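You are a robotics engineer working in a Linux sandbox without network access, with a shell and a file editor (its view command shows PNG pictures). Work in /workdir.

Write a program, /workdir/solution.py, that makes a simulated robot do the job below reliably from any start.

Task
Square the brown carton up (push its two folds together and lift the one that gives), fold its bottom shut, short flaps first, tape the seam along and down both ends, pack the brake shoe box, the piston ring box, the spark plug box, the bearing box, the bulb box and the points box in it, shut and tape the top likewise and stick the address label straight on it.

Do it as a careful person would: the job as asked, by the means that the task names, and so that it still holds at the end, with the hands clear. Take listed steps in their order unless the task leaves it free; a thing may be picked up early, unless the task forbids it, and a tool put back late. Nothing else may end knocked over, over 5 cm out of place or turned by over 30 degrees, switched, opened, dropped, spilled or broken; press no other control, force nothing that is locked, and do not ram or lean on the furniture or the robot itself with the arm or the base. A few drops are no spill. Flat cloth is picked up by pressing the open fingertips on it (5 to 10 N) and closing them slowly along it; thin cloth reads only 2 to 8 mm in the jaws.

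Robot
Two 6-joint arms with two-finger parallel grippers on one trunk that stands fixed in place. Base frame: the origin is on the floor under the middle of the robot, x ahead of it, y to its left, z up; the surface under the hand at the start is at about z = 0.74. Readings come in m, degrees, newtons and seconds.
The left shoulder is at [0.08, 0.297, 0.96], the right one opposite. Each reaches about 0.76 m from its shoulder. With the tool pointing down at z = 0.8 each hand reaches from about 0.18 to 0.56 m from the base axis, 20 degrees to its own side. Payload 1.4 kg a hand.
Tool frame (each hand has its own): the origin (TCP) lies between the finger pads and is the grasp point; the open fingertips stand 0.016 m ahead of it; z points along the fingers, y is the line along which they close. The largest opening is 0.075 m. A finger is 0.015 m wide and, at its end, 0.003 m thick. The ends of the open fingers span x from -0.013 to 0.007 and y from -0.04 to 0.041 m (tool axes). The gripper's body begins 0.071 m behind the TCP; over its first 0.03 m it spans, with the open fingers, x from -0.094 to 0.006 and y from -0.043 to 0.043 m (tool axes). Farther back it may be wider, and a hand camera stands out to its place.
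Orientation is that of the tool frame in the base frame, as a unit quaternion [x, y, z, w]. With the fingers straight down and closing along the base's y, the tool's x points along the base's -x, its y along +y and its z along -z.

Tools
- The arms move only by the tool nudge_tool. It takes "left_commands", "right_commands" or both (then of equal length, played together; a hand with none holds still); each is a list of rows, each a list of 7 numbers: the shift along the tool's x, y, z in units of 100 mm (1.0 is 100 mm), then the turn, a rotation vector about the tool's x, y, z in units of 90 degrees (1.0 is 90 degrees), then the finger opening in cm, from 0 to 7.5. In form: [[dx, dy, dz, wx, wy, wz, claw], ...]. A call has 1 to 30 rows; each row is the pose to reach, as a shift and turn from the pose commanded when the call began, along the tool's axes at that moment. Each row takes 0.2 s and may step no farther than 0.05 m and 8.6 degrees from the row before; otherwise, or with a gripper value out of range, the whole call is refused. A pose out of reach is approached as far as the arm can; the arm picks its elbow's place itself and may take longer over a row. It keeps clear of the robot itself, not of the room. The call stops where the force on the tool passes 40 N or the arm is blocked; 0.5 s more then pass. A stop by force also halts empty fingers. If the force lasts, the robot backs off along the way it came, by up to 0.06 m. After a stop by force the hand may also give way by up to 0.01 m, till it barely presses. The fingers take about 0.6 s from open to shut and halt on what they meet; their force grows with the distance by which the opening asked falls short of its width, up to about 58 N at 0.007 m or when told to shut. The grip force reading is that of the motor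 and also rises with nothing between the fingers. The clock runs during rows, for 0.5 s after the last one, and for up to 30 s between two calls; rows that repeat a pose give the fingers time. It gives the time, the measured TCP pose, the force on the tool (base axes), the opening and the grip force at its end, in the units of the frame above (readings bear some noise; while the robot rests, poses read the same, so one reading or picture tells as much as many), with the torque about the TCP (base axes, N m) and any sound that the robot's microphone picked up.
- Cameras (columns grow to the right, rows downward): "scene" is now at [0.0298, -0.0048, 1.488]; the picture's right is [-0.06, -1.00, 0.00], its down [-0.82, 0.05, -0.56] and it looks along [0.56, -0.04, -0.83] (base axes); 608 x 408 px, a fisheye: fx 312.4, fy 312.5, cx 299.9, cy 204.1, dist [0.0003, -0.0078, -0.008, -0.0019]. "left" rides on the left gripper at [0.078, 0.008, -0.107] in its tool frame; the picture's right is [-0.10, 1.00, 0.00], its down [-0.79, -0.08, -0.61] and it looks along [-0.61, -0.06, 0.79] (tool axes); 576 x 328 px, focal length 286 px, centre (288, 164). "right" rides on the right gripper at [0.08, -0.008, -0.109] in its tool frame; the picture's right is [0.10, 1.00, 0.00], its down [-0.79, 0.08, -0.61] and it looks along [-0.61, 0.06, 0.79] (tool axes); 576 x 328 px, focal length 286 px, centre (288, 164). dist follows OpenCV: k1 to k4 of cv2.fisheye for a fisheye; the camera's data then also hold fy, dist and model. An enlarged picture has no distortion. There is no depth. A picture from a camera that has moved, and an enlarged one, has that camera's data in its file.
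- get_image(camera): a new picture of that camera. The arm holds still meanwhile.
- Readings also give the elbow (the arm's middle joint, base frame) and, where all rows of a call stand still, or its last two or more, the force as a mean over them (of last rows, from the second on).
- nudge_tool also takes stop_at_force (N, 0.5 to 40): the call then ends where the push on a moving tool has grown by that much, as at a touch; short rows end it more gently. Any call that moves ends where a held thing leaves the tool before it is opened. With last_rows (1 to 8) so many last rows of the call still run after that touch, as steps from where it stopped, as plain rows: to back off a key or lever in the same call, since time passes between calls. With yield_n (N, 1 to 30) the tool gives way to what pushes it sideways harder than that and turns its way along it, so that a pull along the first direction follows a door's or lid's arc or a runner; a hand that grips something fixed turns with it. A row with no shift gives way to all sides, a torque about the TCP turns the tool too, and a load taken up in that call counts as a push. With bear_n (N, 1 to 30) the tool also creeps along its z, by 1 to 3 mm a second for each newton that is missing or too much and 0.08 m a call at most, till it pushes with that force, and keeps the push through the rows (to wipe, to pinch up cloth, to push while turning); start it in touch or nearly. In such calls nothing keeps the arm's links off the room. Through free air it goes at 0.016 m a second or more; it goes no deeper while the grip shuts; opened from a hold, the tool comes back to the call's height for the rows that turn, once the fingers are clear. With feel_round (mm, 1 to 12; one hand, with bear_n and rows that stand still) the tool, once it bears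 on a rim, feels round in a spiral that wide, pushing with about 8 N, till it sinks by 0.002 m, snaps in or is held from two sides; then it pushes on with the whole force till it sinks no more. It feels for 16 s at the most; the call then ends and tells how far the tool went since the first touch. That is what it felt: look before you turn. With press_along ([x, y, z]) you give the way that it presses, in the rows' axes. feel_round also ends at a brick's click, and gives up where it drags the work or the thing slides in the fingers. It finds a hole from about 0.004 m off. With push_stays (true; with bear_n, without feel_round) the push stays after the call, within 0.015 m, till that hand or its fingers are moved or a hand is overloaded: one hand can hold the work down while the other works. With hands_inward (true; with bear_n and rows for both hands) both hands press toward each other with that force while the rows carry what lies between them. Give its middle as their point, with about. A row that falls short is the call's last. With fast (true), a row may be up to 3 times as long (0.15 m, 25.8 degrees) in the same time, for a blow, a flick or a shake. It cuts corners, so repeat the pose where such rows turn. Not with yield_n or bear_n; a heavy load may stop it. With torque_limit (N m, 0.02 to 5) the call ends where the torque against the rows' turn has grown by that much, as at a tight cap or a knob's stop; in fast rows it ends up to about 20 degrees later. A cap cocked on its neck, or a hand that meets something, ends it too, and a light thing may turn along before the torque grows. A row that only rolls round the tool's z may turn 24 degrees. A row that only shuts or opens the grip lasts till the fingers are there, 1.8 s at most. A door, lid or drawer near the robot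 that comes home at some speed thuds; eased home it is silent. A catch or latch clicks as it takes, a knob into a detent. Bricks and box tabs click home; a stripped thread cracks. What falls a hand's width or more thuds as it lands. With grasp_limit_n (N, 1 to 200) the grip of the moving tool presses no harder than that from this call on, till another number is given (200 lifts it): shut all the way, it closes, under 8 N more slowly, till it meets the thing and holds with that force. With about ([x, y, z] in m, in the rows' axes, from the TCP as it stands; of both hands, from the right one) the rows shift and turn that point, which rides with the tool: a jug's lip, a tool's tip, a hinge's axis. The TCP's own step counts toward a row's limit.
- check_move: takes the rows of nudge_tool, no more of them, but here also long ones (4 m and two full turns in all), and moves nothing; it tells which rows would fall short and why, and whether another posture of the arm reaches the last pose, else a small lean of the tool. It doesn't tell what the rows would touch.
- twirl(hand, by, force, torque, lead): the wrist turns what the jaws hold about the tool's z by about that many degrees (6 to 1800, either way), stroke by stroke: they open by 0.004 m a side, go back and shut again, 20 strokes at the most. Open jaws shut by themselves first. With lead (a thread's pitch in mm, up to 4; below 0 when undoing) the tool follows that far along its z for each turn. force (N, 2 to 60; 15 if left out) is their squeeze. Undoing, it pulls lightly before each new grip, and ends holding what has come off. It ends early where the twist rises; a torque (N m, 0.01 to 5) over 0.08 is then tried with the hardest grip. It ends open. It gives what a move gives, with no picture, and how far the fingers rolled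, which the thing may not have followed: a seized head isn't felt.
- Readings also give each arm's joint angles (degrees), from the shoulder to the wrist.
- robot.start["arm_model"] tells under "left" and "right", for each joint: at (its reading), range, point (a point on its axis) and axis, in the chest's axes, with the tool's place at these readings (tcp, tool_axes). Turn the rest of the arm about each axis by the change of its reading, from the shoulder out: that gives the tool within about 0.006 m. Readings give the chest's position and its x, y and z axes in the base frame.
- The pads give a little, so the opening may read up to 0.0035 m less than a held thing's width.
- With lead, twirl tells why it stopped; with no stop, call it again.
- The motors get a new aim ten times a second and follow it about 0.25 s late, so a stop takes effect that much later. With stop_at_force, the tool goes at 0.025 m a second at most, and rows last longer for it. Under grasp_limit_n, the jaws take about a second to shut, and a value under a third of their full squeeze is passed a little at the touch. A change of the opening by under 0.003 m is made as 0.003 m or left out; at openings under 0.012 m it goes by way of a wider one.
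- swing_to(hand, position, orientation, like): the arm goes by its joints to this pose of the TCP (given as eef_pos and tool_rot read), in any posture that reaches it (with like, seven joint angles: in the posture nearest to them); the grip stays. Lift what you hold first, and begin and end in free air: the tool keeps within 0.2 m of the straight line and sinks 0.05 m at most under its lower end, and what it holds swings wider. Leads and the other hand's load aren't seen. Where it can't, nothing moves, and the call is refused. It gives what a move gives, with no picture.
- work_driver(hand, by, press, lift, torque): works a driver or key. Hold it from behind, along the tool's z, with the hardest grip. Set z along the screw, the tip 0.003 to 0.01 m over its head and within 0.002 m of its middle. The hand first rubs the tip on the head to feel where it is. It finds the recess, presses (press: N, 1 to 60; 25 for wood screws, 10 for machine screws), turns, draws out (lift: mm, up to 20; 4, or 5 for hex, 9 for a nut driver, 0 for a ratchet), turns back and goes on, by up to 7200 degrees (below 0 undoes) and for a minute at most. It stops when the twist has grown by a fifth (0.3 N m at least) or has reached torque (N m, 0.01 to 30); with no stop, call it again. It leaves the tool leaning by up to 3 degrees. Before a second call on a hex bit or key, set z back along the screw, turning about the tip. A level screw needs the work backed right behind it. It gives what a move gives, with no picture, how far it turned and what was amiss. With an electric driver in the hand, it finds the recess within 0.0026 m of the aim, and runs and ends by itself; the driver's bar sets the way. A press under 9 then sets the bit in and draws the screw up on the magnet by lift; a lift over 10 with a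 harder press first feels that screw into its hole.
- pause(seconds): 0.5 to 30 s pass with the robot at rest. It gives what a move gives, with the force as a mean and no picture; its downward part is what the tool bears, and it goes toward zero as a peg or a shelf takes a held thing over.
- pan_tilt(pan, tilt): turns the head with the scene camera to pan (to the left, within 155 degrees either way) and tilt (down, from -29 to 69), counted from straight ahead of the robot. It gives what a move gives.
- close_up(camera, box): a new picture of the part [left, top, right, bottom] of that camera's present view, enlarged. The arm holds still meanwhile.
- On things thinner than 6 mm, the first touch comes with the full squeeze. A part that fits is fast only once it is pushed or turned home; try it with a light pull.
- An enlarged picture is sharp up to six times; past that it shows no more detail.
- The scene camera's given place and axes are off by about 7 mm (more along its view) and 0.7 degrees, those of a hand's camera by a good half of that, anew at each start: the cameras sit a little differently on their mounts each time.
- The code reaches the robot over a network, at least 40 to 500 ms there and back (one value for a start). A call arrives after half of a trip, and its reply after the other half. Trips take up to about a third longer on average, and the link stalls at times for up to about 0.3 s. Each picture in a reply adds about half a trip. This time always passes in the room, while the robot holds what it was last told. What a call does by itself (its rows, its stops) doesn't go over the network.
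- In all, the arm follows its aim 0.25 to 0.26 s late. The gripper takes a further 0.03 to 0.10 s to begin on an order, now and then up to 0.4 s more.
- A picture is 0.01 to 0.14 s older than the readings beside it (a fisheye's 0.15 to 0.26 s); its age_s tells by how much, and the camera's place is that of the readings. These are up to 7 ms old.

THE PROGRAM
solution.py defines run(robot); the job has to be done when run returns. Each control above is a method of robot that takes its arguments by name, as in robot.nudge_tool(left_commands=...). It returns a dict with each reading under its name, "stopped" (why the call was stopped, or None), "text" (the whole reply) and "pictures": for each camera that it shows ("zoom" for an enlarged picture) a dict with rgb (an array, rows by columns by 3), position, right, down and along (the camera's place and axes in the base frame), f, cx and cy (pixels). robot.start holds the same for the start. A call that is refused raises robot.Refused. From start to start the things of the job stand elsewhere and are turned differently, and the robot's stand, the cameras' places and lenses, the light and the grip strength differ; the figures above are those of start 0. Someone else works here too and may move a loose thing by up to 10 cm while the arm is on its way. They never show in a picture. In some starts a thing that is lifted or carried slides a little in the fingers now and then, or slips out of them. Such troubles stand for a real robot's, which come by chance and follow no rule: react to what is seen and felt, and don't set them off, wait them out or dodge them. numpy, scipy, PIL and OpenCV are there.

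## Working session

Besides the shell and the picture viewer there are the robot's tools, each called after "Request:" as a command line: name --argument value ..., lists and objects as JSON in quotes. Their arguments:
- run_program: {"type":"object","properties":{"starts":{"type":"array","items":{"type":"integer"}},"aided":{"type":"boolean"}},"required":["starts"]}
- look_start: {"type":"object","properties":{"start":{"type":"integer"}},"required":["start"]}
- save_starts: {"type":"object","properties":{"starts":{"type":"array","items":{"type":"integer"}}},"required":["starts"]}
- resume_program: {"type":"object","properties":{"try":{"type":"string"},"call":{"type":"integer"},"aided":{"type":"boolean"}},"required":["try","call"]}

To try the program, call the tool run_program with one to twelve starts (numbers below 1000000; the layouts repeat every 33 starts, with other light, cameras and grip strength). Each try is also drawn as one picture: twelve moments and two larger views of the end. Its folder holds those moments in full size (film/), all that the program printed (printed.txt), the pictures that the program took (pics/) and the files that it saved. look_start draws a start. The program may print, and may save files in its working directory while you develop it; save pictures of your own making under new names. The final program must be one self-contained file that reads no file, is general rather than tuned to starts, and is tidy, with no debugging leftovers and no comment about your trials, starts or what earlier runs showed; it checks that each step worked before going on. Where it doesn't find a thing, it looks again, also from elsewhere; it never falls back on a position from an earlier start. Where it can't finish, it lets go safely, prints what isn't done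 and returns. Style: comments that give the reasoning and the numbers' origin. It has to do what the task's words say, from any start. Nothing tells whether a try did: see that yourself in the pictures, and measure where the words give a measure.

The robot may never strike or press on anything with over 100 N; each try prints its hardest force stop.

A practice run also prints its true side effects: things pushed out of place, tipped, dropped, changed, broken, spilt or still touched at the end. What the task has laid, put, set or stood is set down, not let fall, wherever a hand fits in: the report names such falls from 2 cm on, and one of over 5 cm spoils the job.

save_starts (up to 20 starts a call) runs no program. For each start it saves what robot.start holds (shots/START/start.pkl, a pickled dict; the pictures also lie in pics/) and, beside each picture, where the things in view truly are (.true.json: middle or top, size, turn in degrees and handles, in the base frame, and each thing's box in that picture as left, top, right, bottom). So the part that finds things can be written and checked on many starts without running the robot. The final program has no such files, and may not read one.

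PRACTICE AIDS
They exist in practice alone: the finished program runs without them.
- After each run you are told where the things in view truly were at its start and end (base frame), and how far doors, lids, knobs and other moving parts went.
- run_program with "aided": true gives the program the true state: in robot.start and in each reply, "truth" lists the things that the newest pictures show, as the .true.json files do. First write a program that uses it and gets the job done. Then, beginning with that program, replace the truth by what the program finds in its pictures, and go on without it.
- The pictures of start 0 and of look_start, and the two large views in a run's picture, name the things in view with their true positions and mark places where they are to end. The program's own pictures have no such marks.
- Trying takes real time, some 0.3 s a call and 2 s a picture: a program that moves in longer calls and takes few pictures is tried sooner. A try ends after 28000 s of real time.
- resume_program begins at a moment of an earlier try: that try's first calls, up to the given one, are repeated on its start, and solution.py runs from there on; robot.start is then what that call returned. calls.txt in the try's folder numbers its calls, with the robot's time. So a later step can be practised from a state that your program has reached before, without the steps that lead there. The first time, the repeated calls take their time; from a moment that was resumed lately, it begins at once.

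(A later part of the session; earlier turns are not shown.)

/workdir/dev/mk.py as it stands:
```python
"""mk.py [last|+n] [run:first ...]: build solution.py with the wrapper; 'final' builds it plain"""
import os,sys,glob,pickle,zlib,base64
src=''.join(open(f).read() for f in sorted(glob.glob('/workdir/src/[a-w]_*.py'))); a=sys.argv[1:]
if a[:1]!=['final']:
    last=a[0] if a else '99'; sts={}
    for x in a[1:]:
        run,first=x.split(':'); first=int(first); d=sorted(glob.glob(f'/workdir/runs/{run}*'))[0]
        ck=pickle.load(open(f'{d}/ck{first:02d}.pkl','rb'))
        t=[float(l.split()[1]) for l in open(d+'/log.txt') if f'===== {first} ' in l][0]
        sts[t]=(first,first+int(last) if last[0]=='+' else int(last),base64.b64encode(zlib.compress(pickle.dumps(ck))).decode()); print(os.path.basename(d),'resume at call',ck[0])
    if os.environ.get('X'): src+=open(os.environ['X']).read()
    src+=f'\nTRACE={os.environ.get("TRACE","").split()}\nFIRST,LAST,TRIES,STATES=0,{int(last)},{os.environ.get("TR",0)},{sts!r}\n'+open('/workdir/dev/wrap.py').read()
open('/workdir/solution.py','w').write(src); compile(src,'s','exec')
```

Request:
resume_program --try "122_start46" --call 439 --aided true

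```text
start 46: the program ran to its end; ended at 879 s after 27 calls; force stops 0; side effects: none; picture: runs/124_start46/film.png
truly, at the start (base frame, m): brown carton middle [0.376, -0.017, 0.742], turned -75.0 degrees; brake shoe box middle [0.443, 0.394, 0.758], turned -107.0 degrees; brown carton inside top [0.333, -0.029, 0.818], turned -75.0 degrees; piston ring box middle [0.562, 0.238, 0.749], turned -1.0 degrees; spark plug box middle [0.692, 0.299, 0.753], turned 95.0 degrees; bearing box middle [0.317, 0.161, 0.751], turned 114.0 degrees; bulb box middle [0.452, 0.258, 0.759], turned 130.0 degrees; points box middle [0.543, 0.126, 0.752], turned 26.0 degrees; brown carton left bottom flap middle [0.285, -0.005, 0.748], turned to 0.0 degrees (shut 90.0, open 0.0); brown carton front bottom flap middle [0.29, -0.04, 0.742], turned to 0.0 degrees (shut 90.0, open 0.0); brown carton left wall middle [0.367, 0.017, 0.748], turned to 2.0 degrees (shut 90.0, open 0.0); brown carton back bottom flap middle [0.33, -0.185, 0.751], turned to 0.0 degrees (shut 90.0, open 0.0); brown carton back wall middle [0.415, -0.162, 0.751], turned to 178.0 degrees (shut 90.0, open 0.0); steel plate middle [0.393, 0.59, 0.753], turned -80.0 degrees; brown carton left top flap middle [0.449, 0.039, 0.748], turned to 0.0 degrees (shut 90.0, open 0.0); brown carton front top flap middle [0.462, 0.006, 0.742], turned to 0.0 degrees (shut 90.0, open 0.0)
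truly, at the end (base frame, m): brown carton middle [0.464, 0.081, 0.792], turned -92.0 degrees; brake shoe box middle [0.443, 0.394, 0.758], turned -107.0 degrees; brown carton inside top [0.388, 0.083, 0.748], turned -92.0 degrees; piston ring box middle [0.521, 0.349, 0.749], turned -89.0 degrees; spark plug box middle [0.692, 0.299, 0.753], turned 95.0 degrees; bearing box middle [0.358, 0.348, 0.751], turned -165.0 degrees; bulb box middle [0.357, 0.439, 0.759], turned -150.0 degrees; points box middle [0.537, 0.44, 0.752], turned 16.0 degrees; address label middle [0.526, -0.499, 0.815], turned -74.0 degrees; brown carton left top flap middle [0.391, 0.191, 0.877], turned to 0.2 degrees (shut 90.0, open 0.0); brown carton right top flap middle [0.384, -0.032, 0.877], turned to 0.7 degrees (shut 90.0, open 0.0); red tape gun middle [0.338, -0.327, 0.769], turned -81.0 degrees; brown carton front top flap middle [0.464, 0.081, 0.881], turned to 0.6 degrees (shut 90.0, open 0.0); brown carton left wall middle [0.391, 0.192, 0.792], turned to 87.4 degrees (shut 90.0, open 0.0); label feeder middle [0.551, -0.492, 0.777], turned -74.0 degrees; plate rest middle [0.468, 0.59, 0.746], turned -90.0 degrees
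truly, parts that move: brown carton left bottom flap turns from 90 (shut) to 0 (open) degrees: 0 at the start, 0 to 154.9 on the way, 89.9 at the end; brown carton front bottom flap turns from 90 (shut) to 0 (open) degrees: 0 at the start, -0.5 to 90.3 on the way, 90.2 at the end; brown carton left wall turns from 90 (shut) to 0 (open) degrees: 2 at the start, 2 to 135 on the way, 87.4 at the end; brown carton back bottom flap turns from 90 (shut) to 0 (open) degrees: 0 at the start, -3.4 to 90.3 on the way, 90.3 at the end; brown carton back wall turns from 90 (shut) to 0 (open) degrees: 178 at the start, 45 to 178 on the way, 92.6 at the end; brown carton left top flap turns from 90 (shut) to 0 (open) degrees: 0 at the start, 0 to 0.2 on the way, 0.2 at the end; brown carton front top flap turns from 90 (shut) to 0 (open) degrees: 0 at the start, -1.5 to 2.5 on the way, 0.6 at the end; brown carton back top flap turns from 90 (shut) to 0 (open) degrees: 0 at the start, -0.4 to 3.1 on the way, 1.1 at the end
calls 466 t 878.3 real 641
```

```bash
cd /workdir/dev; python mk.py 99
```

```text
(no output)
```

Request:
run_program --starts '[57,62,65,66,67,68,69,70,71,72,73,76]' --aided true

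```text
start 57: the program ran to its end; ended at 1686 s after 874 calls; force stops 0; side effects: none; picture: runs/125_start57/film.png
truly, at the start (base frame, m): brake shoe box middle [0.493, 0.427, 0.758], turned -103.0 degrees; brown carton inside top [0.4, 0.112, 0.818], turned -121.0 degrees; piston ring box middle [0.37, 0.323, 0.749], turned -113.0 degrees; spark plug box middle [0.508, 0.254, 0.753], turned 160.0 degrees; bearing box middle [0.35, 0.511, 0.751], turned -159.0 degrees; bulb box middle [0.628, 0.448, 0.759], turned -116.0 degrees; points box middle [0.262, 0.398, 0.752], turned -108.0 degrees; address label middle [0.501, -0.401, 0.815], turned -82.0 degrees; brown carton back bottom flap middle [0.285, 0.006, 0.751], turned to 0.0 degrees (shut 90.0, open 0.0); brown carton back wall middle [0.361, -0.04, 0.751], turned to 178.0 degrees (shut 90.0, open 0.0); brown carton front bottom flap middle [0.362, 0.135, 0.742], turned to 0.0 degrees (shut 90.0, open 0.0); brown carton back top flap middle [0.437, -0.085, 0.751], turned to 0.0 degrees (shut 90.0, open 0.0); brown carton left bottom flap middle [0.383, 0.163, 0.748], turned to 0.0 degrees (shut 90.0, open 0.0); brown carton left wall middle [0.456, 0.119, 0.748], turned to 2.0 degrees (shut 90.0, open 0.0); brown carton front top flap middle [0.514, 0.043, 0.742], turned to 0.0 degrees (shut 90.0, open 0.0); brown carton left top flap middle [0.529, 0.075, 0.748], turned to 0.0 degrees (shut 90.0, open 0.0)
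truly, at the end (base frame, m): brown carton middle [0.356, 0.054, 0.792], turned 68.0 degrees; brake shoe box middle [0.449, 0.054, 0.764], turned -22.0 degrees; brown carton inside top [0.427, 0.026, 0.748], turned 68.0 degrees; piston ring box middle [0.458, 0.019, 0.814], turned -20.0 degrees; spark plug box middle [0.484, 0.096, 0.76], turned -34.0 degrees; bearing box middle [0.459, 0.019, 0.794], turned -20.0 degrees; points box middle [0.434, -0.053, 0.759], turned -16.0 degrees; address label middle [0.447, 0.018, 0.846], turned -24.0 degrees; red tape gun middle [0.424, -0.252, 0.769], turned -6.0 degrees; label feeder middle [0.526, -0.397, 0.777], turned -82.0 degrees; brown carton left top flap middle [0.4, -0.039, 0.839], turned to 90.5 degrees (shut 90.0, open 0.0); brown carton left wall middle [0.387, -0.075, 0.792], turned to 87.4 degrees (shut 90.0, open 0.0); brown carton back top flap middle [0.465, 0.018, 0.843], turned to 90.2 degrees (shut 90.0, open 0.0)
truly, parts that move: brown carton back bottom flap turns from 90 (shut) to 0 (open) degrees: 0 at the start, -4 to 90.3 on the way, 90 at the end; brown carton back wall turns from 90 (shut) to 0 (open) degrees: 178 at the start, 45 to 178 on the way, 92.6 at the end; brown carton front bottom flap turns from 90 (shut) to 0 (open) degrees: 0 at the start, -4 to 90.3 on the way, 90 at the end; brown carton back top flap turns from 90 (shut) to 0 (open) degrees: 0 at the start, 0 to 90.4 on the way, 90.2 at the end; brown carton left bottom flap turns from 90 (shut) to 0 (open) degrees: 0 at the start, 0 to 151.5 on the way, 89.7 at the end; brown carton left wall turns from 90 (shut) to 0 (open) degrees: 2 at the start, 2 to 135 on the way, 87.4 at the end; brown carton front top flap turns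 from 90 (shut) to 0 (open) degrees: 0 at the start, -0.7 to 90.3 on the way, 90.2 at the end; brown carton left top flap turns from 90 (shut) to 0 (open) degrees: 0 at the start, 0 to 152.4 on the way, 90.5 at the end
a long flap has sprung back; trying again
a long flap has sprung back; trying again
a long flap has sprung back; trying again
a long flap has sprung back; trying again
Done.
calls 874 t 1685.6 real 1555

start 62: the program ran to its end; ended at 2054 s after 1041 calls; force stops 0; side effects: points box was let fall 3 cm into its place; picture: runs/125_start62/film.png
truly, at the start (base frame, m): brown carton middle [0.407, -0.025, 0.742], turned -91.0 degrees; brake shoe box middle [0.46, 0.313, 0.758], turned -173.0 degrees; brown carton inside top [0.362, -0.025, 0.818], turned -91.0 degrees; piston ring box middle [0.302, 0.195, 0.749], turned 46.0 degrees; spark plug box middle [0.564, 0.112, 0.753], turned 167.0 degrees; bearing box middle [0.406, 0.21, 0.751], turned -102.0 degrees; bulb box middle [0.275, 0.331, 0.759], turned 54.0 degrees; points box middle [0.611, 0.214, 0.752], turned -56.0 degrees; address label middle [0.604, -0.497, 0.815], turned -74.0 degrees; brown carton back bottom flap middle [0.317, -0.174, 0.751], turned to 0.0 degrees (shut 90.0, open 0.0); brown carton front bottom flap middle [0.318, -0.024, 0.742], turned to 0.0 degrees (shut 90.0, open 0.0); brown carton left bottom flap middle [0.322, 0.011, 0.748], turned to 0.0 degrees (shut 90.0, open 0.0); brown carton left wall middle [0.407, 0.01, 0.748], turned to 2.0 degrees (shut 90.0, open 0.0); brown carton back wall middle [0.406, -0.175, 0.751], turned to 178.0 degrees (shut 90.0, open 0.0); brown carton left top flap middle [0.492, 0.009, 0.748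], turned to 0.0 degrees (shut 90.0, open 0.0); brown carton front top flap middle [0.496, -0.026, 0.742], turned to 0.0 degrees (shut 90.0, open 0.0)
truly, at the end (base frame, m): brown carton middle [0.506, 0.019, 0.792], turned -101.0 degrees; brake shoe box middle [0.418, 0.003, 0.764], turned 168.0 degrees; brown carton inside top [0.431, 0.034, 0.748], turned -101.0 degrees; piston ring box middle [0.401, 0.036, 0.814], turned -11.0 degrees; spark plug box middle [0.395, -0.047, 0.76], turned 156.0 degrees; bearing box middle [0.407, 0.036, 0.794], turned 171.0 degrees; points box middle [0.414, 0.116, 0.759], turned -8.0 degrees; address label middle [0.462, 0.014, 0.845], turned -14.0 degrees; red tape gun middle [0.396, -0.372, 0.769], turned -13.0 degrees; brown carton right top flap middle [0.414, -0.041, 0.839], turned to 90.0 degrees (shut 90.0, open 0.0); brown carton right wall middle [0.408, -0.079, 0.792], turned to 87.7 degrees (shut 90.0, open 0.0); brown carton left top flap middle [0.446, 0.103, 0.839], turned to 90.9 degrees (shut 90.0, open 0.0); steel plate middle [0.493, 0.59, 0.753], turned -60.0 degrees; label feeder middle [0.629, -0.49, 0.777], turned -74.0 degrees; brown carton left wall middle [0.452, 0.141, 0.792], turned to 87.7 degrees (shut 90.0, open 0.0); plate rest middle [0.418, 0.59, 0.746], turned -90.0 degrees
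truly, parts that move: brown carton back bottom flap turns from 90 (shut) to 0 (open) degrees: 0 at the start, -0.7 to 90.4 on the way, 90 at the end; brown carton front bottom flap turns from 90 (shut) to 0 (open) degrees: 0 at the start, -0.8 to 90.4 on the way, 90 at the end; brown carton left bottom flap turns from 90 (shut) to 0 (open) degrees: 0 at the start, 0 to 152.4 on the way, 89.7 at the end; brown carton left wall turns from 90 (shut) to 0 (open) degrees: 2 at the start, 2 to 135 on the way, 87.7 at the end; brown carton back wall turns from 90 (shut) to 0 (open) degrees: 178 at the start, 45 to 178 on the way, 92.3 at the end; brown carton left top flap turns from 90 (shut) to 0 (open) degrees: 0 at the start, 0 to 152.5 on the way, 90.9 at the end; brown carton front top flap turns from 90 (shut) to 0 (open) degrees: 0 at the start, -3.8 to 90.4 on the way, 90.3 at the end; brown carton back top flap turns from 90 (shut) to 0 (open) degrees: 0 at the start, 0 to 90.4 on the way, 90.2 at the end
the points box is not in the hand; trying again
a long flap has sprung back; trying again
a long flap has sprung back; trying again
a long flap has sprung back; trying again
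a pose was out of reach; trying again
Done.
calls 1041 t 2053.2 real 1879

start 65: the program ran to its end; ended at 1593 s after 864 calls; force stops 0; side effects: none; picture: runs/125_start65/film.png
truly, at the start (base frame, m): brown carton middle [0.426, -0.071, 0.742], turned -89.0 degrees; brake shoe box middle [0.606, 0.328, 0.758], turned -61.0 degrees; brown carton inside top [0.381, -0.071, 0.818], turned -89.0 degrees; piston ring box middle [0.658, -0.04, 0.749], turned 110.0 degrees; spark plug box middle [0.409, 0.154, 0.753], turned -25.0 degrees; bearing box middle [0.53, 0.17, 0.751], turned 140.0 degrees; bulb box middle [0.368, 0.289, 0.759], turned -136.0 degrees; points box middle [0.777, 0.188, 0.752], turned 78.0 degrees; address label middle [0.573, -0.546, 0.815], turned -84.0 degrees; brown carton front bottom flap middle [0.337, -0.072, 0.742], turned to 0.0 degrees (shut 90.0, open 0.0); brown carton left bottom flap middle [0.34, -0.037, 0.748], turned to 0.0 degrees (shut 90.0, open 0.0); brown carton back bottom flap middle [0.34, -0.222, 0.751], turned to 0.0 degrees (shut 90.0, open 0.0); brown carton left wall middle [0.425, -0.036, 0.748], turned to 2.0 degrees (shut 90.0, open 0.0); brown carton back wall middle [0.428, -0.221, 0.751], turned to 178.0 degrees (shut 90.0, open 0.0); brown carton left top flap middle [0.51, -0.034, 0.748], turned to 0.0 degrees (shut 90.0, open 0.0); brown carton front top flap middle [0.515, -0.069, 0.742], turned to 0.0 degrees (shut 90.0, open 0.0)
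truly, at the end (base frame, m): brown carton middle [0.36, 0.058, 0.792], turned 63.0 degrees; brake shoe box middle [0.445, 0.05, 0.764], turned 156.0 degrees; brown carton inside top [0.428, 0.024, 0.748], turned 63.0 degrees; spark plug box middle [0.48, 0.088, 0.76], turned 146.0 degrees; bearing box middle [0.458, 0.01, 0.794], turned -24.0 degrees; bulb box middle [0.441, -0.006, 0.765], turned -26.0 degrees; points box middle [0.421, -0.055, 0.759], turned -21.0 degrees; address label middle [0.453, 0.011, 0.845], turned -27.0 degrees; red tape gun middle [0.477, -0.391, 0.769], turned 4.0 degrees; steel plate middle [0.443, 0.54, 0.753], turned -80.0 degrees; plate rest middle [0.518, 0.54, 0.746], turned -90.0 degrees; brown carton left top flap middle [0.395, -0.039, 0.839], turned to 90.7 degrees (shut 90.0, open 0.0); steel plate middle [0.593, 0.54, 0.753], turned -60.0 degrees; brown carton left wall middle [0.379, -0.073, 0.792], turned to 87.5 degrees (shut 90.0, open 0.0); brown carton back top flap middle [0.465, 0.012, 0.843], turned to 90.2 degrees (shut 90.0, open 0.0)
truly, parts that move: brown carton front bottom flap turns from 90 (shut) to 0 (open) degrees: 0 at the start, -1.4 to 90.4 on the way, 90 at the end; brown carton left bottom flap turns from 90 (shut) to 0 (open) degrees: 0 at the start, 0 to 155.8 on the way, 89.7 at the end; brown carton back bottom flap turns from 90 (shut) to 0 (open) degrees: 0 at the start, -2.4 to 90.4 on the way, 90 at the end; brown carton left wall turns from 90 (shut) to 0 (open) degrees: 2 at the start, 2 to 135 on the way, 87.5 at the end; brown carton back wall turns from 90 (shut) to 0 (open) degrees: 178 at the start, 45 to 178 on the way, 92.5 at the end; brown carton left top flap turns from 90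 (shut) to 0 (open) degrees: 0 at the start, 0 to 152.4 on the way, 90.7 at the end; brown carton front top flap turns from 90 (shut) to 0 (open) degrees: 0 at the start, -0.1 to 90.3 on the way, 90.2 at the end; brown carton back top flap turns from 90 (shut) to 0 (open) degrees: 0 at the start, 0 to 90.3 on the way, 90.2 at the end
stopped in row 7 (left hand): the held thing left the tool; the commanded pose is now the measured one; trying again
Done.
calls 864 t 1593.2 real 1534

start 66: the program ran to its end; ended at 1668 s after 863 calls; force stops 0; side effects: none; picture: runs/125_start66/film.png
truly, at the start (base frame, m): brown carton middle [0.344, 0.078, 0.742], turned -83.0 degrees; brake shoe box middle [0.569, 0.407, 0.758], turned 79.0 degrees; brown carton inside top [0.299, 0.073, 0.818], turned -83.0 degrees; piston ring box middle [0.601, 0.225, 0.749], turned -52.0 degrees; spark plug box middle [0.479, 0.257, 0.753], turned 71.0 degrees; bearing box middle [0.683, 0.36, 0.751], turned 177.0 degrees; bulb box middle [0.35, 0.361, 0.759], turned -169.0 degrees; points box middle [0.346, 0.254, 0.752], turned 110.0 degrees; address label middle [0.535, -0.438, 0.815], turned -96.0 degrees; brown carton back bottom flap middle [0.273, -0.081, 0.751], turned to 0.0 degrees (shut 90.0, open 0.0); brown carton back wall middle [0.361, -0.071, 0.751], turned to 178.0 degrees (shut 90.0, open 0.0); brown carton front bottom flap middle [0.255, 0.068, 0.742], turned to 0.0 degrees (shut 90.0, open 0.0); brown carton left bottom flap middle [0.255, 0.103, 0.748], turned to 0.0 degrees (shut 90.0, open 0.0); brown carton left wall middle [0.339, 0.113, 0.748], turned to 2.0 degrees (shut 90.0, open 0.0); brown carton back top flap middle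 [0.449, -0.06, 0.751], turned to 0.0 degrees (shut 90.0, open 0.0); brown carton front top flap middle [0.432, 0.088, 0.742], turned to 0.0 degrees (shut 90.0, open 0.0)
truly, at the end (base frame, m): brown carton middle [0.385, 0.087, 0.792], turned 38.0 degrees; brake shoe box middle [0.463, 0.043, 0.765], turned 129.0 degrees; brown carton inside top [0.432, 0.027, 0.748], turned 38.0 degrees; piston ring box middle [0.456, 0.006, 0.814], turned 40.0 degrees; spark plug box middle [0.514, 0.064, 0.76], turned 119.0 degrees; bearing box middle [0.453, 0.009, 0.794], turned -50.0 degrees; bulb box middle [0.433, -0.004, 0.765], turned -51.0 degrees; points box middle [0.394, -0.044, 0.759], turned -45.0 degrees; address label middle [0.446, 0.002, 0.845], turned -55.0 degrees; red tape gun middle [0.429, -0.282, 0.769], turned 4.0 degrees; label feeder middle [0.561, -0.441, 0.777], turned -97.0 degrees; brown carton back top flap middle [0.46, 0.0, 0.843], turned to 90.2 degrees (shut 90.0, open 0.0); brown carton left top flap middle [0.375, -0.016, 0.839], turned to 90.4 degrees (shut 90.0, open 0.0); brown carton back wall middle [0.483, -0.031, 0.792], turned to 92.3 degrees (shut 90.0, open 0.0)
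truly, parts that move: brown carton back bottom flap turns from 90 (shut) to 0 (open) degrees: 0 at the start, -4.3 to 90.4 on the way, 90 at the end; brown carton back wall turns from 90 (shut) to 0 (open) degrees: 178 at the start, 45 to 178 on the way, 92.3 at the end; brown carton front bottom flap turns from 90 (shut) to 0 (open) degrees: 0 at the start, -1.9 to 90.4 on the way, 90 at the end; brown carton left bottom flap turns from 90 (shut) to 0 (open) degrees: 0 at the start, 0 to 153.4 on the way, 89.7 at the end; brown carton left wall turns from 90 (shut) to 0 (open) degrees: 2 at the start, 2 to 135 on the way, 87.7 at the end; brown carton back top flap turns from 90 (shut) to 0 (open) degrees: 0 at the start, -0.6 to 90.4 on the way, 90.2 at the end; brown carton front top flap turns from 90 (shut) to 0 (open) degrees: 0 at the start, -0.9 to 90.4 on the way, 90.2 at the end; brown carton left top flap turns from 90 (shut) to 0 (open) degrees: 0 at the start, 0 to 152.3 on the way, 90.4 at the end
the spark plug box is not in the hand; trying again
stopped in row 7 (right hand): the held thing left the tool; the commanded pose is now the measured one; trying again
Done.
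calls 863 t 1667.7 real 1566

start 67: the program ran to its end; ended at 876 s after 504 calls; force stops 0; side effects: pk carton left top is still touched; picture: runs/125_start67/film.png
truly, at the start (base frame, m): brown carton middle [0.464, -0.03, 0.742], turned -92.0 degrees; brake shoe box middle [0.685, 0.282, 0.758], turned 124.0 degrees; brown carton inside top [0.419, -0.029, 0.818], turned -92.0 degrees; piston ring box middle [0.565, 0.125, 0.749], turned -173.0 degrees; spark plug box middle [0.354, 0.273, 0.753], turned -62.0 degrees; bearing box middle [0.577, 0.387, 0.751], turned -117.0 degrees; bulb box middle [0.522, 0.276, 0.759], turned 149.0 degrees; points box middle [0.453, 0.138, 0.752], turned -100.0 degrees; address label middle [0.588, -0.538, 0.815], turned -98.0 degrees; brown carton front bottom flap middle [0.375, -0.028, 0.742], turned to 0.0 degrees (shut 90.0, open 0.0); brown carton back bottom flap middle [0.37, -0.177, 0.751], turned to 0.0 degrees (shut 90.0, open 0.0); brown carton left bottom flap middle [0.38, 0.007, 0.748], turned to 0.0 degrees (shut 90.0, open 0.0); brown carton back wall middle [0.459, -0.18, 0.751], turned to 178.0 degrees (shut 90.0, open 0.0); brown carton left wall middle [0.465, 0.005, 0.748], turned to 2.0 degrees (shut 90.0, open 0.0); brown carton left top flap middle [0.55, 0.002, 0.748], turned to 0.0 degrees (shut 90.0, open 0.0); brown carton front top flap middle [0.552, -0.033, 0.742], turned to 0.0 degrees (shut 90.0, open 0.0)
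truly, at the end (base frame, m): brown carton middle [0.283, 0.043, 0.896], turned -87.0 degrees; brake shoe box middle [0.685, 0.282, 0.758], turned 124.0 degrees; brown carton inside top [0.344, 0.046, 0.832], turned -87.0 degrees; piston ring box middle [0.579, 0.289, 0.749], turned 179.0 degrees; spark plug box middle [0.427, 0.379, 0.753], turned 14.0 degrees; bearing box middle [0.577, 0.387, 0.751], turned -117.0 degrees; bulb box middle [0.369, 0.301, 0.759], turned -174.0 degrees; points box middle [0.368, 0.44, 0.752], turned -151.0 degrees; address label middle [0.588, -0.538, 0.815], turned -98.0 degrees; red tape gun middle [0.358, -0.3, 0.769], turned -62.0 degrees; steel plate middle [0.443, 0.54, 0.753], turned -80.0 degrees; plate rest middle [0.518, 0.54, 0.746], turned -90.0 degrees; brown carton right wall middle [0.308, -0.072, 0.823], turned to 87.4 degrees (shut 90.0, open 0.0); steel plate middle [0.593, 0.54, 0.753], turned -60.0 degrees; brown carton left bottom flap middle [0.342, 0.116, 0.833], turned to 90.5 degrees (shut 90.0, open 0.0); brown carton left wall middle [0.295, 0.152, 0.82], turned to 87.4 degrees (shut 90.0, open 0.0)
truly, parts that move: brown carton front bottom flap turns from 90 (shut) to 0 (open) degrees: 0 at the start, -0.8 to 90.4 on the way, 90.3 at the end; brown carton back bottom flap turns from 90 (shut) to 0 (open) degrees: 0 at the start, -1.6 to 90.3 on the way, 90.3 at the end; brown carton left bottom flap turns from 90 (shut) to 0 (open) degrees: 0 at the start, 0 to 154.7 on the way, 90.5 at the end; brown carton back wall turns from 90 (shut) to 0 (open) degrees: 178 at the start, 45 to 178 on the way, 92.6 at the end; brown carton left wall turns from 90 (shut) to 0 (open) degrees: 2 at the start, 2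 to 135 on the way, 87.4 at the end; brown carton left top flap turns from 90 (shut) to 0 (open) degrees: 0 at the start, 0 to 0.1 on the way, 0.1 at the end; brown carton front top flap turns from 90 (shut) to 0 (open) degrees: 0 at the start, 0 to 1.2 on the way, 1.2 at the end; brown carton back top flap turns from 90 (shut) to 0 (open) degrees: 0 at the start, 0 to 1.7 on the way, 0.9 at the end
the carton is not to be seen; trying again
the carton is not to be seen; trying again
the carton is not to be seen; trying again
the carton is not to be seen; trying again
Stopped: the carton is not to be seen. Not done: laying the carton down, standing it upright, packing the boxes, folding the short top flaps, folding the long top flaps, taping the top, sticking on the label, putting the tape gun back
calls 504 t 875.4 real 890

start 68: the program ran to its end; ended at 1682 s after 922 calls; force stops 0; side effects: none; picture: runs/125_start68/film.png
truly, at the start (base frame, m): brown carton middle [0.47, -0.02, 0.742], turned -87.0 degrees; brake shoe box middle [0.731, 0.26, 0.758], turned 60.0 degrees; brown carton inside top [0.425, -0.022, 0.818], turned -87.0 degrees; piston ring box middle [0.749, 0.058, 0.749], turned 79.0 degrees; spark plug box middle [0.492, 0.28, 0.753], turned 49.0 degrees; bearing box middle [0.592, 0.182, 0.751], turned -28.0 degrees; bulb box middle [0.473, 0.189, 0.759], turned 166.0 degrees; points box middle [0.681, 0.403, 0.752], turned -51.0 degrees; address label middle [0.767, -0.427, 0.815], turned -77.0 degrees; brown carton back bottom flap middle [0.387, -0.174, 0.751], turned to 0.0 degrees (shut 90.0, open 0.0); brown carton front bottom flap middle [0.381, -0.024, 0.742], turned to 0.0 degrees (shut 90.0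, open 0.0); brown carton left bottom flap middle [0.383, 0.011, 0.748], turned to 0.0 degrees (shut 90.0, open 0.0); brown carton back wall middle [0.476, -0.17, 0.751], turned to 178.0 degrees (shut 90.0, open 0.0); brown carton left wall middle [0.468, 0.015, 0.748], turned to 2.0 degrees (shut 90.0, open 0.0); brown carton back top flap middle [0.565, -0.166, 0.751], turned to 0.0 degrees (shut 90.0, open 0.0); brown carton front top flap middle [0.558, -0.016, 0.742], turned to 0.0 degrees (shut 90.0, open 0.0)
truly, at the end (base frame, m): brown carton middle [0.401, 0.09, 0.792], turned 39.0 degrees; brake shoe box middle [0.478, 0.045, 0.765], turned 126.0 degrees; brown carton inside top [0.45, 0.03, 0.748], turned 39.0 degrees; piston ring box middle [0.465, 0.017, 0.814], turned -140.0 degrees; spark plug box middle [0.529, 0.068, 0.76], turned 113.0 degrees; bearing box middle [0.468, 0.009, 0.794], turned -141.0 degrees; bulb box middle [0.451, -0.009, 0.765], turned -52.0 degrees; address label middle [0.468, 0.011, 0.845], turned -52.0 degrees; red tape gun middle [0.543, -0.353, 0.769], turned 8.0 degrees; brown carton back top flap middle [0.474, 0.0, 0.843], turned to 90.2 degrees (shut 90.0, open 0.0); brown carton left top flap middle [0.393, -0.017, 0.839], turned to 90.4 degrees (shut 90.0, open 0.0); steel plate middle [0.493, 0.59, 0.753], turned -80.0 degrees; brown carton back wall middle [0.498, -0.03, 0.792], turned to 89.9 degrees (shut 90.0, open 0.0); plate rest middle [0.568, 0.59, 0.746], turned -90.0 degrees; brown carton left wall middle [0.363, -0.041, 0.792], turned to 90.1 degrees (shut 90.0, open 0.0)
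truly, parts that move: brown carton back bottom flap turns from 90 (shut) to 0 (open) degrees: 0 at the start, -1.5 to 90.3 on the way, 90 at the end; brown carton front bottom flap turns from 90 (shut) to 0 (open) degrees: 0 at the start, -0.6 to 90.4 on the way, 90 at the end; brown carton left bottom flap turns from 90 (shut) to 0 (open) degrees: 0 at the start, 0 to 154.5 on the way, 89.7 at the end; brown carton back wall turns from 90 (shut) to 0 (open) degrees: 178 at the start, 45 to 178 on the way, 89.9 at the end; brown carton left wall turns from 90 (shut) to 0 (open) degrees: 2 at the start, 2 to 135 on the way, 90.1 at the end; brown carton back top flap turns from 90 (shut) to 0 (open) degrees: 0 at the start, 0 to 90.3 on the way, 90.2 at the end; brown carton front top flap turns from 90 (shut) to 0 (open) degrees: 0 at the start, -0.4 to 90.3 on the way, 90.2 at the end; brown carton left top flap turns from 90 (shut) to 0 (open) degrees: 0 at the start, 0 to 152.4 on the way, 90.4 at the end
a long flap has not given way; trying again
Done.
calls 922 t 1681.6 real 1552

start 69: the program ran to its end; ended at 1640 s after 836 calls; force stops 0; side effects: none; picture: runs/125_start69/film.png
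truly, at the start (base frame, m): brown carton middle [0.374, -0.062, 0.742], turned -84.0 degrees; brake shoe box middle [0.549, 0.357, 0.758], turned 19.0 degrees; brown carton inside top [0.33, -0.066, 0.818], turned -84.0 degrees; piston ring box middle [0.587, -0.079, 0.749], turned -34.0 degrees; spark plug box middle [0.572, 0.099, 0.753], turned 75.0 degrees; bearing box middle [0.323, 0.129, 0.751], turned -61.0 degrees; bulb box middle [0.381, 0.272, 0.759], turned 143.0 degrees; points box middle [0.636, 0.175, 0.752], turned -84.0 degrees; address label middle [0.489, -0.538, 0.815], turned -86.0 degrees; brown carton left bottom flap middle [0.286, -0.035, 0.748], turned to 0.0 degrees (shut 90.0, open 0.0); brown carton left wall middle [0.371, -0.027, 0.748], turned to 2.0 degrees (shut 90.0, open 0.0); brown carton front bottom flap middle [0.286, -0.07, 0.742], turned to 0.0 degrees (shut 90.0, open 0.0); brown carton left top flap middle [0.455, -0.018, 0.748], turned to 0.0 degrees (shut 90.0, open 0.0); brown carton back bottom flap middle [0.301, -0.22, 0.751], turned to 0.0 degrees (shut 90.0, open 0.0); brown carton front top flap middle [0.463, -0.053, 0.742], turned to 0.0 degrees (shut 90.0, open 0.0); brown carton back wall middle [0.389, -0.211, 0.751], turned to 178.0 degrees (shut 90.0, open 0.0)
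truly, at the end (base frame, m): brown carton middle [0.367, 0.07, 0.792], turned 54.0 degrees; brake shoe box middle [0.453, 0.05, 0.765], turned 143.0 degrees; brown carton inside top [0.429, 0.025, 0.748], turned 54.0 degrees; spark plug box middle [0.497, 0.083, 0.76], turned 130.0 degrees; bearing box middle [0.456, 0.01, 0.794], turned 147.0 degrees; bulb box middle [0.439, -0.006, 0.765], turned -35.0 degrees; points box middle [0.41, -0.055, 0.759], turned -31.0 degrees; address label middle [0.45, 0.009, 0.846], turned -36.0 degrees; red tape gun middle [0.455, -0.385, 0.769], turned 6.0 degrees; brown carton left top flap middle [0.387, -0.032, 0.839], turned to 90.7 degrees (shut 90.0, open 0.0); steel plate middle [0.393, 0.54, 0.753], turned -80.0 degrees; plate rest middle [0.468, 0.54, 0.746], turned -90.0 degrees; steel plate middle [0.543, 0.54, 0.753], turned -60.0 degrees; brown carton back top flap middle [0.464, 0.007, 0.843], turned to 90.2 degrees (shut 90.0, open 0.0); label feeder middle [0.515, -0.536, 0.777], turned -86.0 degrees; brown carton left wall middle [0.366, -0.064, 0.792], turned to 87.8 degrees (shut 90.0, open 0.0)
truly, parts that move: brown carton left bottom flap turns from 90 (shut) to 0 (open) degrees: 0 at the start, 0 to 156 on the way, 89.7 at the end; brown carton left wall turns from 90 (shut) to 0 (open) degrees: 2 at the start, 2 to 135 on the way, 87.8 at the end; brown carton front bottom flap turns from 90 (shut) to 0 (open) degrees: 0 at the start, -0.6 to 90.4 on the way, 90 at the end; brown carton left top flap turns from 90 (shut) to 0 (open) degrees: 0 at the start, 0 to 152.4 on the way, 90.7 at the end; brown carton back bottom flap turns from 90 (shut) to 0 (open) degrees: 0 at the start, -0.8 to 90.3 on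 the way, 90 at the end; brown carton front top flap turns from 90 (shut) to 0 (open) degrees: 0 at the start, -0.4 to 90.3 on the way, 90.2 at the end; brown carton back wall turns from 90 (shut) to 0 (open) degrees: 178 at the start, 45 to 178 on the way, 92.2 at the end; brown carton back top flap turns from 90 (shut) to 0 (open) degrees: 0 at the start, 0 to 90.3 on the way, 90.2 at the end
Done.
calls 836 t 1640.1 real 1549

start 70: the program ran to its end; ended at 1935 s after 943 calls; force stops 0; side effects: none; picture: runs/125_start70/film.png
truly, at the start (base frame, m): brake shoe box middle [0.725, 0.493, 0.758], turned 98.0 degrees; brown carton inside top [0.483, 0.155, 0.818], turned -90.0 degrees; piston ring box middle [0.717, 0.002, 0.749], turned 22.0 degrees; spark plug box middle [0.578, 0.334, 0.753], turned 83.0 degrees; bearing box middle [0.688, 0.346, 0.751], turned -96.0 degrees; bulb box middle [0.42, 0.503, 0.759], turned -20.0 degrees; points box middle [0.414, 0.425, 0.752], turned 125.0 degrees; address label middle [0.643, -0.325, 0.815], turned -90.0 degrees; brown carton left bottom flap middle [0.443, 0.19, 0.748], turned to 0.0 degrees (shut 90.0, open 0.0); brown carton back bottom flap middle [0.439, 0.005, 0.751], turned to 0.0 degrees (shut 90.0, open 0.0); brown carton front bottom flap middle [0.439, 0.155, 0.742], turned to 0.0 degrees (shut 90.0, open 0.0); brown carton left wall middle [0.528, 0.19, 0.748], turned to 2.0 degrees (shut 90.0, open 0.0); brown carton back wall middle [0.528, 0.005, 0.751], turned to 178.0 degrees (shut 90.0, open 0.0); brown carton left top flap middle [0.613, 0.19, 0.748], turned to 0.0 degrees (shut 90.0, open 0.0); red tape gun middle [0.562, -0.198, 0.769], turned 5.0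 degrees; brown carton back top flap middle [0.617, 0.005, 0.751], turned to 0.0 degrees (shut 90.0, open 0.0)
truly, at the end (base frame, m): brown carton middle [0.397, 0.088, 0.792], turned 32.0 degrees; brown carton inside top [0.439, 0.023, 0.748], turned 32.0 degrees; spark plug box middle [0.519, 0.051, 0.76], turned 109.0 degrees; bearing box middle [0.454, 0.003, 0.794], turned 33.0 degrees; bulb box middle [0.437, -0.016, 0.765], turned 118.0 degrees; points box middle [0.393, -0.048, 0.759], turned -51.0 degrees; address label middle [0.448, -0.001, 0.845], turned -59.0 degrees; red tape gun middle [0.559, -0.2, 0.769], turned 1.0 degrees; label feeder middle [0.669, -0.325, 0.777], turned -90.0 degrees; brown carton back top flap middle [0.461, -0.008, 0.843], turned to 90.2 degrees (shut 90.0, open 0.0); brown carton left top flap middle [0.377, -0.016, 0.839], turned to 90.5 degrees (shut 90.0, open 0.0); brown carton back wall middle [0.482, -0.041, 0.792], turned to 90.8 degrees (shut 90.0, open 0.0)
truly, parts that move: brown carton left bottom flap turns from 90 (shut) to 0 (open) degrees: 0 at the start, -0.2 to 154.1 on the way, 89.7 at the end; brown carton back bottom flap turns from 90 (shut) to 0 (open) degrees: 0 at the start, -1.9 to 90.4 on the way, 90 at the end; brown carton front bottom flap turns from 90 (shut) to 0 (open) degrees: 0 at the start, -1.9 to 90.4 on the way, 90 at the end; brown carton left wall turns from 90 (shut) to 0 (open) degrees: 2 at the start, 2 to 135 on the way, 89.2 at the end; brown carton back wall turns from 90 (shut) to 0 (open) degrees: 178 at the start, 45 to 178 on the way, 90.8 at the end; brown carton left top flap turns from 90 (shut) to 0 (open) degrees: 0 at the start, 0 to 152.4 on the way, 90.5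 at the end; brown carton back top flap turns from 90 (shut) to 0 (open) degrees: 0 at the start, 0 to 90.4 on the way, 90.2 at the end; brown carton front top flap turns from 90 (shut) to 0 (open) degrees: 0 at the start, -0.6 to 90.4 on the way, 90.2 at the end
the brake shoe box is not in the hand; trying again
Done.
calls 943 t 1934.6 real 1748

start 71: the program ran to its end; ended at 1673 s after 776 calls; force stops 0; side effects: none; picture: runs/125_start71/film.png
truly, at the start (base frame, m): brake shoe box middle [0.629, 0.398, 0.758], turned 78.0 degrees; brown carton inside top [0.438, 0.046, 0.818], turned -111.0 degrees; piston ring box middle [0.698, 0.112, 0.749], turned 132.0 degrees; spark plug box middle [0.458, 0.372, 0.753], turned 19.0 degrees; bearing box middle [0.36, 0.402, 0.751], turned -19.0 degrees; bulb box middle [0.34, 0.277, 0.759], turned -109.0 degrees; points box middle [0.635, 0.245, 0.752], turned 132.0 degrees; address label middle [0.598, -0.497, 0.815], turned -92.0 degrees; brown carton back bottom flap middle [0.343, -0.079, 0.751], turned to 0.0 degrees (shut 90.0, open 0.0); brown carton left bottom flap middle [0.413, 0.093, 0.748], turned to 0.0 degrees (shut 90.0, open 0.0); brown carton back wall middle [0.426, -0.11, 0.751], turned to 178.0 degrees (shut 90.0, open 0.0); brown carton front bottom flap middle [0.397, 0.061, 0.742], turned to 0.0 degrees (shut 90.0, open 0.0); brown carton left wall middle [0.492, 0.062, 0.748], turned to 2.0 degrees (shut 90.0, open 0.0); brown carton back top flap middle [0.509, -0.142, 0.751], turned to 0.0 degrees (shut 90.0, open 0.0); brown carton front top flap middle [0.562, -0.002, 0.742], turned to 0.0 degrees (shut 90.0, open 0.0); brown carton left top flap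 middle [0.571, 0.032, 0.748], turned to 0.0 degrees (shut 90.0, open 0.0)
truly, at the end (base frame, m): brown carton middle [0.367, 0.073, 0.792], turned 50.0 degrees; brake shoe box middle [0.456, 0.042, 0.764], turned 140.0 degrees; brown carton inside top [0.426, 0.024, 0.748], turned 50.0 degrees; piston ring box middle [0.45, 0.01, 0.814], turned -40.0 degrees; spark plug box middle [0.498, 0.074, 0.76], turned 127.0 degrees; bearing box middle [0.454, 0.005, 0.794], turned 143.0 degrees; bulb box middle [0.432, -0.008, 0.765], turned -44.0 degrees; points box middle [0.405, -0.053, 0.759], turned -36.0 degrees; address label middle [0.443, 0.012, 0.845], turned -39.0 degrees; red tape gun middle [0.495, -0.324, 0.769], turned 4.0 degrees; brown carton left top flap middle [0.38, -0.029, 0.838], turned to 91.1 degrees (shut 90.0, open 0.0); brown carton back top flap middle [0.46, 0.004, 0.843], turned to 90.2 degrees (shut 90.0, open 0.0); steel plate middle [0.443, 0.59, 0.753], turned -80.0 degrees; label feeder middle [0.624, -0.498, 0.777], turned -92.0 degrees; plate rest middle [0.518, 0.59, 0.746], turned -90.0 degrees; brown carton left wall middle [0.357, -0.06, 0.792], turned to 87.4 degrees (shut 90.0, open 0.0)
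truly, parts that move: brown carton back bottom flap turns from 90 (shut) to 0 (open) degrees: 0 at the start, -1.6 to 90.3 on the way, 90 at the end; brown carton left bottom flap turns from 90 (shut) to 0 (open) degrees: 0 at the start, 0 to 154.4 on the way, 89.7 at the end; brown carton back wall turns from 90 (shut) to 0 (open) degrees: 178 at the start, 45 to 178 on the way, 92.6 at the end; brown carton front bottom flap turns from 90 (shut) to 0 (open) degrees: 0 at the start, -0.6 to 90.4 on the way, 90 at the end; brown carton left wall turns from 90 (shut) to 0 (open) degrees: 2 at the start, 2 to 135 on the way, 87.4 at the end; brown carton back top flap turns from 90 (shut) to 0 (open) degrees: 0 at the start, 0 to 90.3 on the way, 90.2 at the end; brown carton front top flap turns from 90 (shut) to 0 (open) degrees: 0 at the start, -0.5 to 90.3 on the way, 90.2 at the end; brown carton left top flap turns from 90 (shut) to 0 (open) degrees: 0 at the start, 0 to 152.4 on the way, 91.1 at the end
Done.
calls 776 t 1671.7 real 1508

start 72: the program ran to its end; ended at 1521 s after 837 calls; force stops 0; side effects: none; picture: runs/125_start72/film.png
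truly, at the start (base frame, m): brown carton middle [0.428, 0.005, 0.742], turned -90.0 degrees; brake shoe box middle [0.633, 0.356, 0.758], turned 139.0 degrees; brown carton inside top [0.383, 0.005, 0.818], turned -90.0 degrees; piston ring box middle [0.319, 0.185, 0.749], turned -45.0 degrees; spark plug box middle [0.647, 0.238, 0.753], turned -120.0 degrees; bearing box middle [0.596, -0.023, 0.751], turned -162.0 degrees; bulb box middle [0.289, 0.289, 0.759], turned -14.0 degrees; points box middle [0.382, 0.402, 0.752], turned -140.0 degrees; address label middle [0.543, -0.475, 0.815], turned -90.0 degrees; brown carton back bottom flap middle [0.339, -0.145, 0.751], turned to 0.0 degrees (shut 90.0, open 0.0); brown carton front bottom flap middle [0.339, 0.005, 0.742], turned to 0.0 degrees (shut 90.0, open 0.0); brown carton back wall middle [0.428, -0.145, 0.751], turned to 178.0 degrees (shut 90.0, open 0.0); brown carton left bottom flap middle [0.343, 0.04, 0.748], turned to 0.0 degrees (shut 90.0, open 0.0); brown carton left wall middle [0.428, 0.04, 0.748], turned to 2.0 degrees (shut 90.0, open 0.0); brown carton back top flap middle [0.517, -0.145, 0.751], turned to 0.0 degrees (shut 90.0, open 0.0); brown carton front top flap middle [0.517, 0.005, 0.742], turned to 0.0 degrees (shut 90.0, open 0.0)
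truly, at the end (base frame, m): brown carton middle [0.383, 0.086, 0.792], turned 38.0 degrees; brake shoe box middle [0.464, 0.039, 0.764], turned -51.0 degrees; brown carton inside top [0.431, 0.026, 0.748], turned 38.0 degrees; piston ring box middle [0.452, 0.008, 0.814], turned 131.0 degrees; spark plug box middle [0.511, 0.062, 0.76], turned -62.0 degrees; bulb box middle [0.432, -0.005, 0.765], turned 129.0 degrees; points box middle [0.391, -0.042, 0.759], turned -45.0 degrees; address label middle [0.445, 0.004, 0.845], turned -53.0 degrees; red tape gun middle [0.318, -0.338, 0.769], turned -94.0 degrees; label feeder middle [0.569, -0.475, 0.777], turned -90.0 degrees; brown carton back top flap middle [0.459, -0.001, 0.843], turned to 90.3 degrees (shut 90.0, open 0.0); brown carton left top flap middle [0.374, -0.017, 0.839], turned to 90.9 degrees (shut 90.0, open 0.0); steel plate middle [0.393, 0.59, 0.753], turned -80.0 degrees; plate rest middle [0.468, 0.59, 0.746], turned -90.0 degrees; steel plate middle [0.543, 0.59, 0.753], turned -60.0 degrees
truly, parts that move: brown carton back bottom flap turns from 90 (shut) to 0 (open) degrees: 0 at the start, -2.3 to 90.4 on the way, 90 at the end; brown carton front bottom flap turns from 90 (shut) to 0 (open) degrees: 0 at the start, -3 to 90.4 on the way, 90 at the end; brown carton back wall turns from 90 (shut) to 0 (open) degrees: 178 at the start, 45 to 178 on the way, 92.3 at the end; brown carton left bottom flap turns from 90 (shut) to 0 (open) degrees: 0 at the start, 0 to 153.4 on the way, 89.7 at the end; brown carton left wall turns from 90 (shut) to 0 (open) degrees: 2 at the start, 2 to 135 on the way, 87.7 at the end; brown carton back top flap turns from 90 (shut) to 0 (open) degrees: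 0 at the start, 0 to 90.4 on the way, 90.3 at the end; brown carton front top flap turns from 90 (shut) to 0 (open) degrees: 0 at the start, -0.3 to 90.4 on the way, 90.3 at the end; brown carton left top flap turns from 90 (shut) to 0 (open) degrees: 0 at the start, 0 to 152.5 on the way, 90.9 at the end
the label is not to be seen; trying again
the label is not to be seen; trying again
the label is not to be seen; trying again
the label is not to be seen; trying again
Stopped: the label is not to be seen. Not done: sticking on the label, putting the tape gun back
calls 837 t 1521.4 real 1441

start 73: the program ran to its end; ended at 1538 s after 815 calls; force stops 0; side effects: none; picture: runs/125_start73/film.png
truly, at the start (base frame, m): brown carton middle [0.491, -0.001, 0.742], turned -92.0 degrees; brake shoe box middle [0.67, 0.36, 0.758], turned 144.0 degrees; brown carton inside top [0.446, 0.0, 0.818], turned -92.0 degrees; piston ring box middle [0.434, 0.284, 0.749], turned 30.0 degrees; spark plug box middle [0.415, 0.168, 0.753], turned -40.0 degrees; bearing box middle [0.543, 0.404, 0.751], turned 94.0 degrees; bulb box middle [0.456, 0.39, 0.759], turned -78.0 degrees; points box middle [0.672, 0.201, 0.752], turned -51.0 degrees; address label middle [0.652, -0.493, 0.815], turned -95.0 degrees; brown carton back bottom flap middle [0.398, -0.148, 0.751], turned to 0.0 degrees (shut 90.0, open 0.0); brown carton front bottom flap middle [0.402, 0.002, 0.742], turned to 0.0 degrees (shut 90.0, open 0.0); brown carton left bottom flap middle [0.407, 0.037, 0.748], turned to 0.0 degrees (shut 90.0, open 0.0); brown carton back wall middle [0.487, -0.151, 0.751], turned to 178.0 degrees (shut 90.0, open 0.0); brown carton left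 wall middle [0.492, 0.034, 0.748], turned to 2.0 degrees (shut 90.0, open 0.0); steel plate middle [0.493, 0.59, 0.753], turned -80.0 degrees; brown carton back top flap middle [0.575, -0.153, 0.751], turned to 0.0 degrees (shut 90.0, open 0.0)
truly, at the end (base frame, m): brown carton middle [0.397, 0.083, 0.792], turned 44.0 degrees; brake shoe box middle [0.485, 0.037, 0.764], turned -46.0 degrees; brown carton inside top [0.451, 0.028, 0.748], turned 44.0 degrees; piston ring box middle [0.475, 0.011, 0.814], turned 136.0 degrees; spark plug box middle [0.526, 0.072, 0.76], turned 124.0 degrees; bearing box middle [0.47, 0.014, 0.794], turned 137.0 degrees; bulb box middle [0.456, -0.004, 0.765], turned 133.0 degrees; address label middle [0.462, 0.012, 0.845], turned -42.0 degrees; red tape gun middle [0.586, -0.328, 0.769], turned 14.0 degrees; steel plate middle [0.493, 0.59, 0.753], turned -80.0 degrees; brown carton left top flap middle [0.399, -0.02, 0.839], turned to 90.4 degrees (shut 90.0, open 0.0); brown carton back top flap middle [0.482, 0.005, 0.843], turned to 90.2 degrees (shut 90.0, open 0.0); plate rest middle [0.568, 0.59, 0.746], turned -90.0 degrees
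truly, parts that move: brown carton back bottom flap turns from 90 (shut) to 0 (open) degrees: 0 at the start, -1.7 to 90.4 on the way, 90 at the end; brown carton front bottom flap turns from 90 (shut) to 0 (open) degrees: 0 at the start, -2.2 to 90.4 on the way, 90 at the end; brown carton left bottom flap turns from 90 (shut) to 0 (open) degrees: 0 at the start, 0 to 156.8 on the way, 89.7 at the end; brown carton back wall turns from 90 (shut) to 0 (open) degrees: 178 at the start, 45 to 178 on the way, 92.6 at the end; brown carton left wall turns from 90 (shut) to 0 (open) degrees: 2 at the start, 2 to 135 on the way, 87.4 at the end; brown carton back top flap turns from 90 (shut) to 0 (open) degrees: 0 at the start, 0 to 90.4 on the way, 90.2 at the end; brown carton left top flap turns from 90 (shut) to 0 (open) degrees: 0 at the start, 0 to 152.3 on the way, 90.4 at the end; brown carton front top flap turns from 90 (shut) to 0 (open) degrees: 0 at the start, -0.4 to 90.3 on the way, 90.2 at the end
Done.
calls 815 t 1537.8 real 1434

start 76: the program ran to its end; ended at 1567 s after 872 calls; force stops 0; side effects: none; picture: runs/125_start76/film.png
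truly, at the start (base frame, m): brown carton middle [0.464, 0.086, 0.742], turned -99.0 degrees; brake shoe box middle [0.387, 0.326, 0.758], turned -57.0 degrees; brown carton inside top [0.42, 0.093, 0.818], turned -99.0 degrees; piston ring box middle [0.558, 0.271, 0.749], turned 4.0 degrees; spark plug box middle [0.695, 0.276, 0.753], turned -90.0 degrees; bearing box middle [0.673, 0.413, 0.751], turned 94.0 degrees; bulb box middle [0.442, 0.528, 0.759], turned 35.0 degrees; points box middle [0.514, 0.413, 0.752], turned -67.0 degrees; address label middle [0.692, -0.375, 0.815], turned -90.0 degrees; brown carton back bottom flap middle [0.354, -0.048, 0.751], turned to 0.0 degrees (shut 90.0, open 0.0); brown carton left bottom flap middle [0.386, 0.134, 0.748], turned to 0.0 degrees (shut 90.0, open 0.0); brown carton front bottom flap middle [0.377, 0.1, 0.742], turned to 0.0 degrees (shut 90.0, open 0.0); brown carton back wall middle [0.442, -0.062, 0.751], turned to 178.0 degrees (shut 90.0, open 0.0); brown carton left wall middle [0.47, 0.121, 0.748], turned to 2.0 degrees (shut 90.0, open 0.0); brown carton back top flap middle [0.529, -0.075, 0.751], turned to 0.0 degrees (shut 90.0, open 0.0); brown carton left top flap middle [0.554, 0.108, 0.748], turned to 0.0 degrees (shut 90.0, open 0.0)
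truly, at the end (base frame, m): brown carton middle [0.386, 0.093, 0.792], turned 31.0 degrees; brake shoe box middle [0.458, 0.038, 0.764], turned 124.0 degrees; brown carton inside top [0.425, 0.027, 0.748], turned 31.0 degrees; piston ring box middle [0.447, 0.004, 0.814], turned 33.0 degrees; spark plug box middle [0.506, 0.058, 0.76], turned 115.0 degrees; bearing box middle [0.446, 0.004, 0.794], turned -147.0 degrees; bulb box middle [0.418, 0.002, 0.765], turned 124.0 degrees; points box middle [0.377, -0.035, 0.759], turned 130.0 degrees; address label middle [0.444, 0.002, 0.845], turned -59.0 degrees; red tape gun middle [0.504, -0.253, 0.769], turned -5.0 degrees; brown carton back top flap middle [0.451, -0.003, 0.843], turned to 90.2 degrees (shut 90.0, open 0.0); brown carton back wall middle [0.47, -0.036, 0.792], turned to 92.6 degrees (shut 90.0, open 0.0); brown carton left top flap middle [0.364, -0.008, 0.839], turned to 90.3 degrees (shut 90.0, open 0.0); label feeder middle [0.718, -0.375, 0.777], turned -90.0 degrees
truly, parts that move: brown carton back bottom flap turns from 90 (shut) to 0 (open) degrees: 0 at the start, -5.3 to 90.4 on the way, 90 at the end; brown carton left bottom flap turns from 90 (shut) to 0 (open) degrees: 0 at the start, 0 to 151.7 on the way, 89.7 at the end; brown carton front bottom flap turns from 90 (shut) to 0 (open) degrees: 0 at the start, -0.1 to 90.3 on the way, 90 at the end; brown carton back wall turns from 90 (shut) to 0 (open) degrees: 178 at the start, 45 to 178 on the way, 92.6 at the end; brown carton left wall turns from 90 (shut) to 0 (open) degrees: 2 at the start, 2 to 135 on the way, 87.4 at the end; brown carton back top flap turns from 90 (shut) to 0 (open) degrees: 0 at the start, -0.4 to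 90.3 on the way, 90.2 at the end; brown carton left top flap turns from 90 (shut) to 0 (open) degrees: 0 at the start, -0.1 to 152.4 on the way, 90.3 at the end; brown carton front top flap turns from 90 (shut) to 0 (open) degrees: 0 at the start, -0.8 to 90.3 on the way, 90.2 at the end
Done.
calls 872 t 1566.4 real 1500
```

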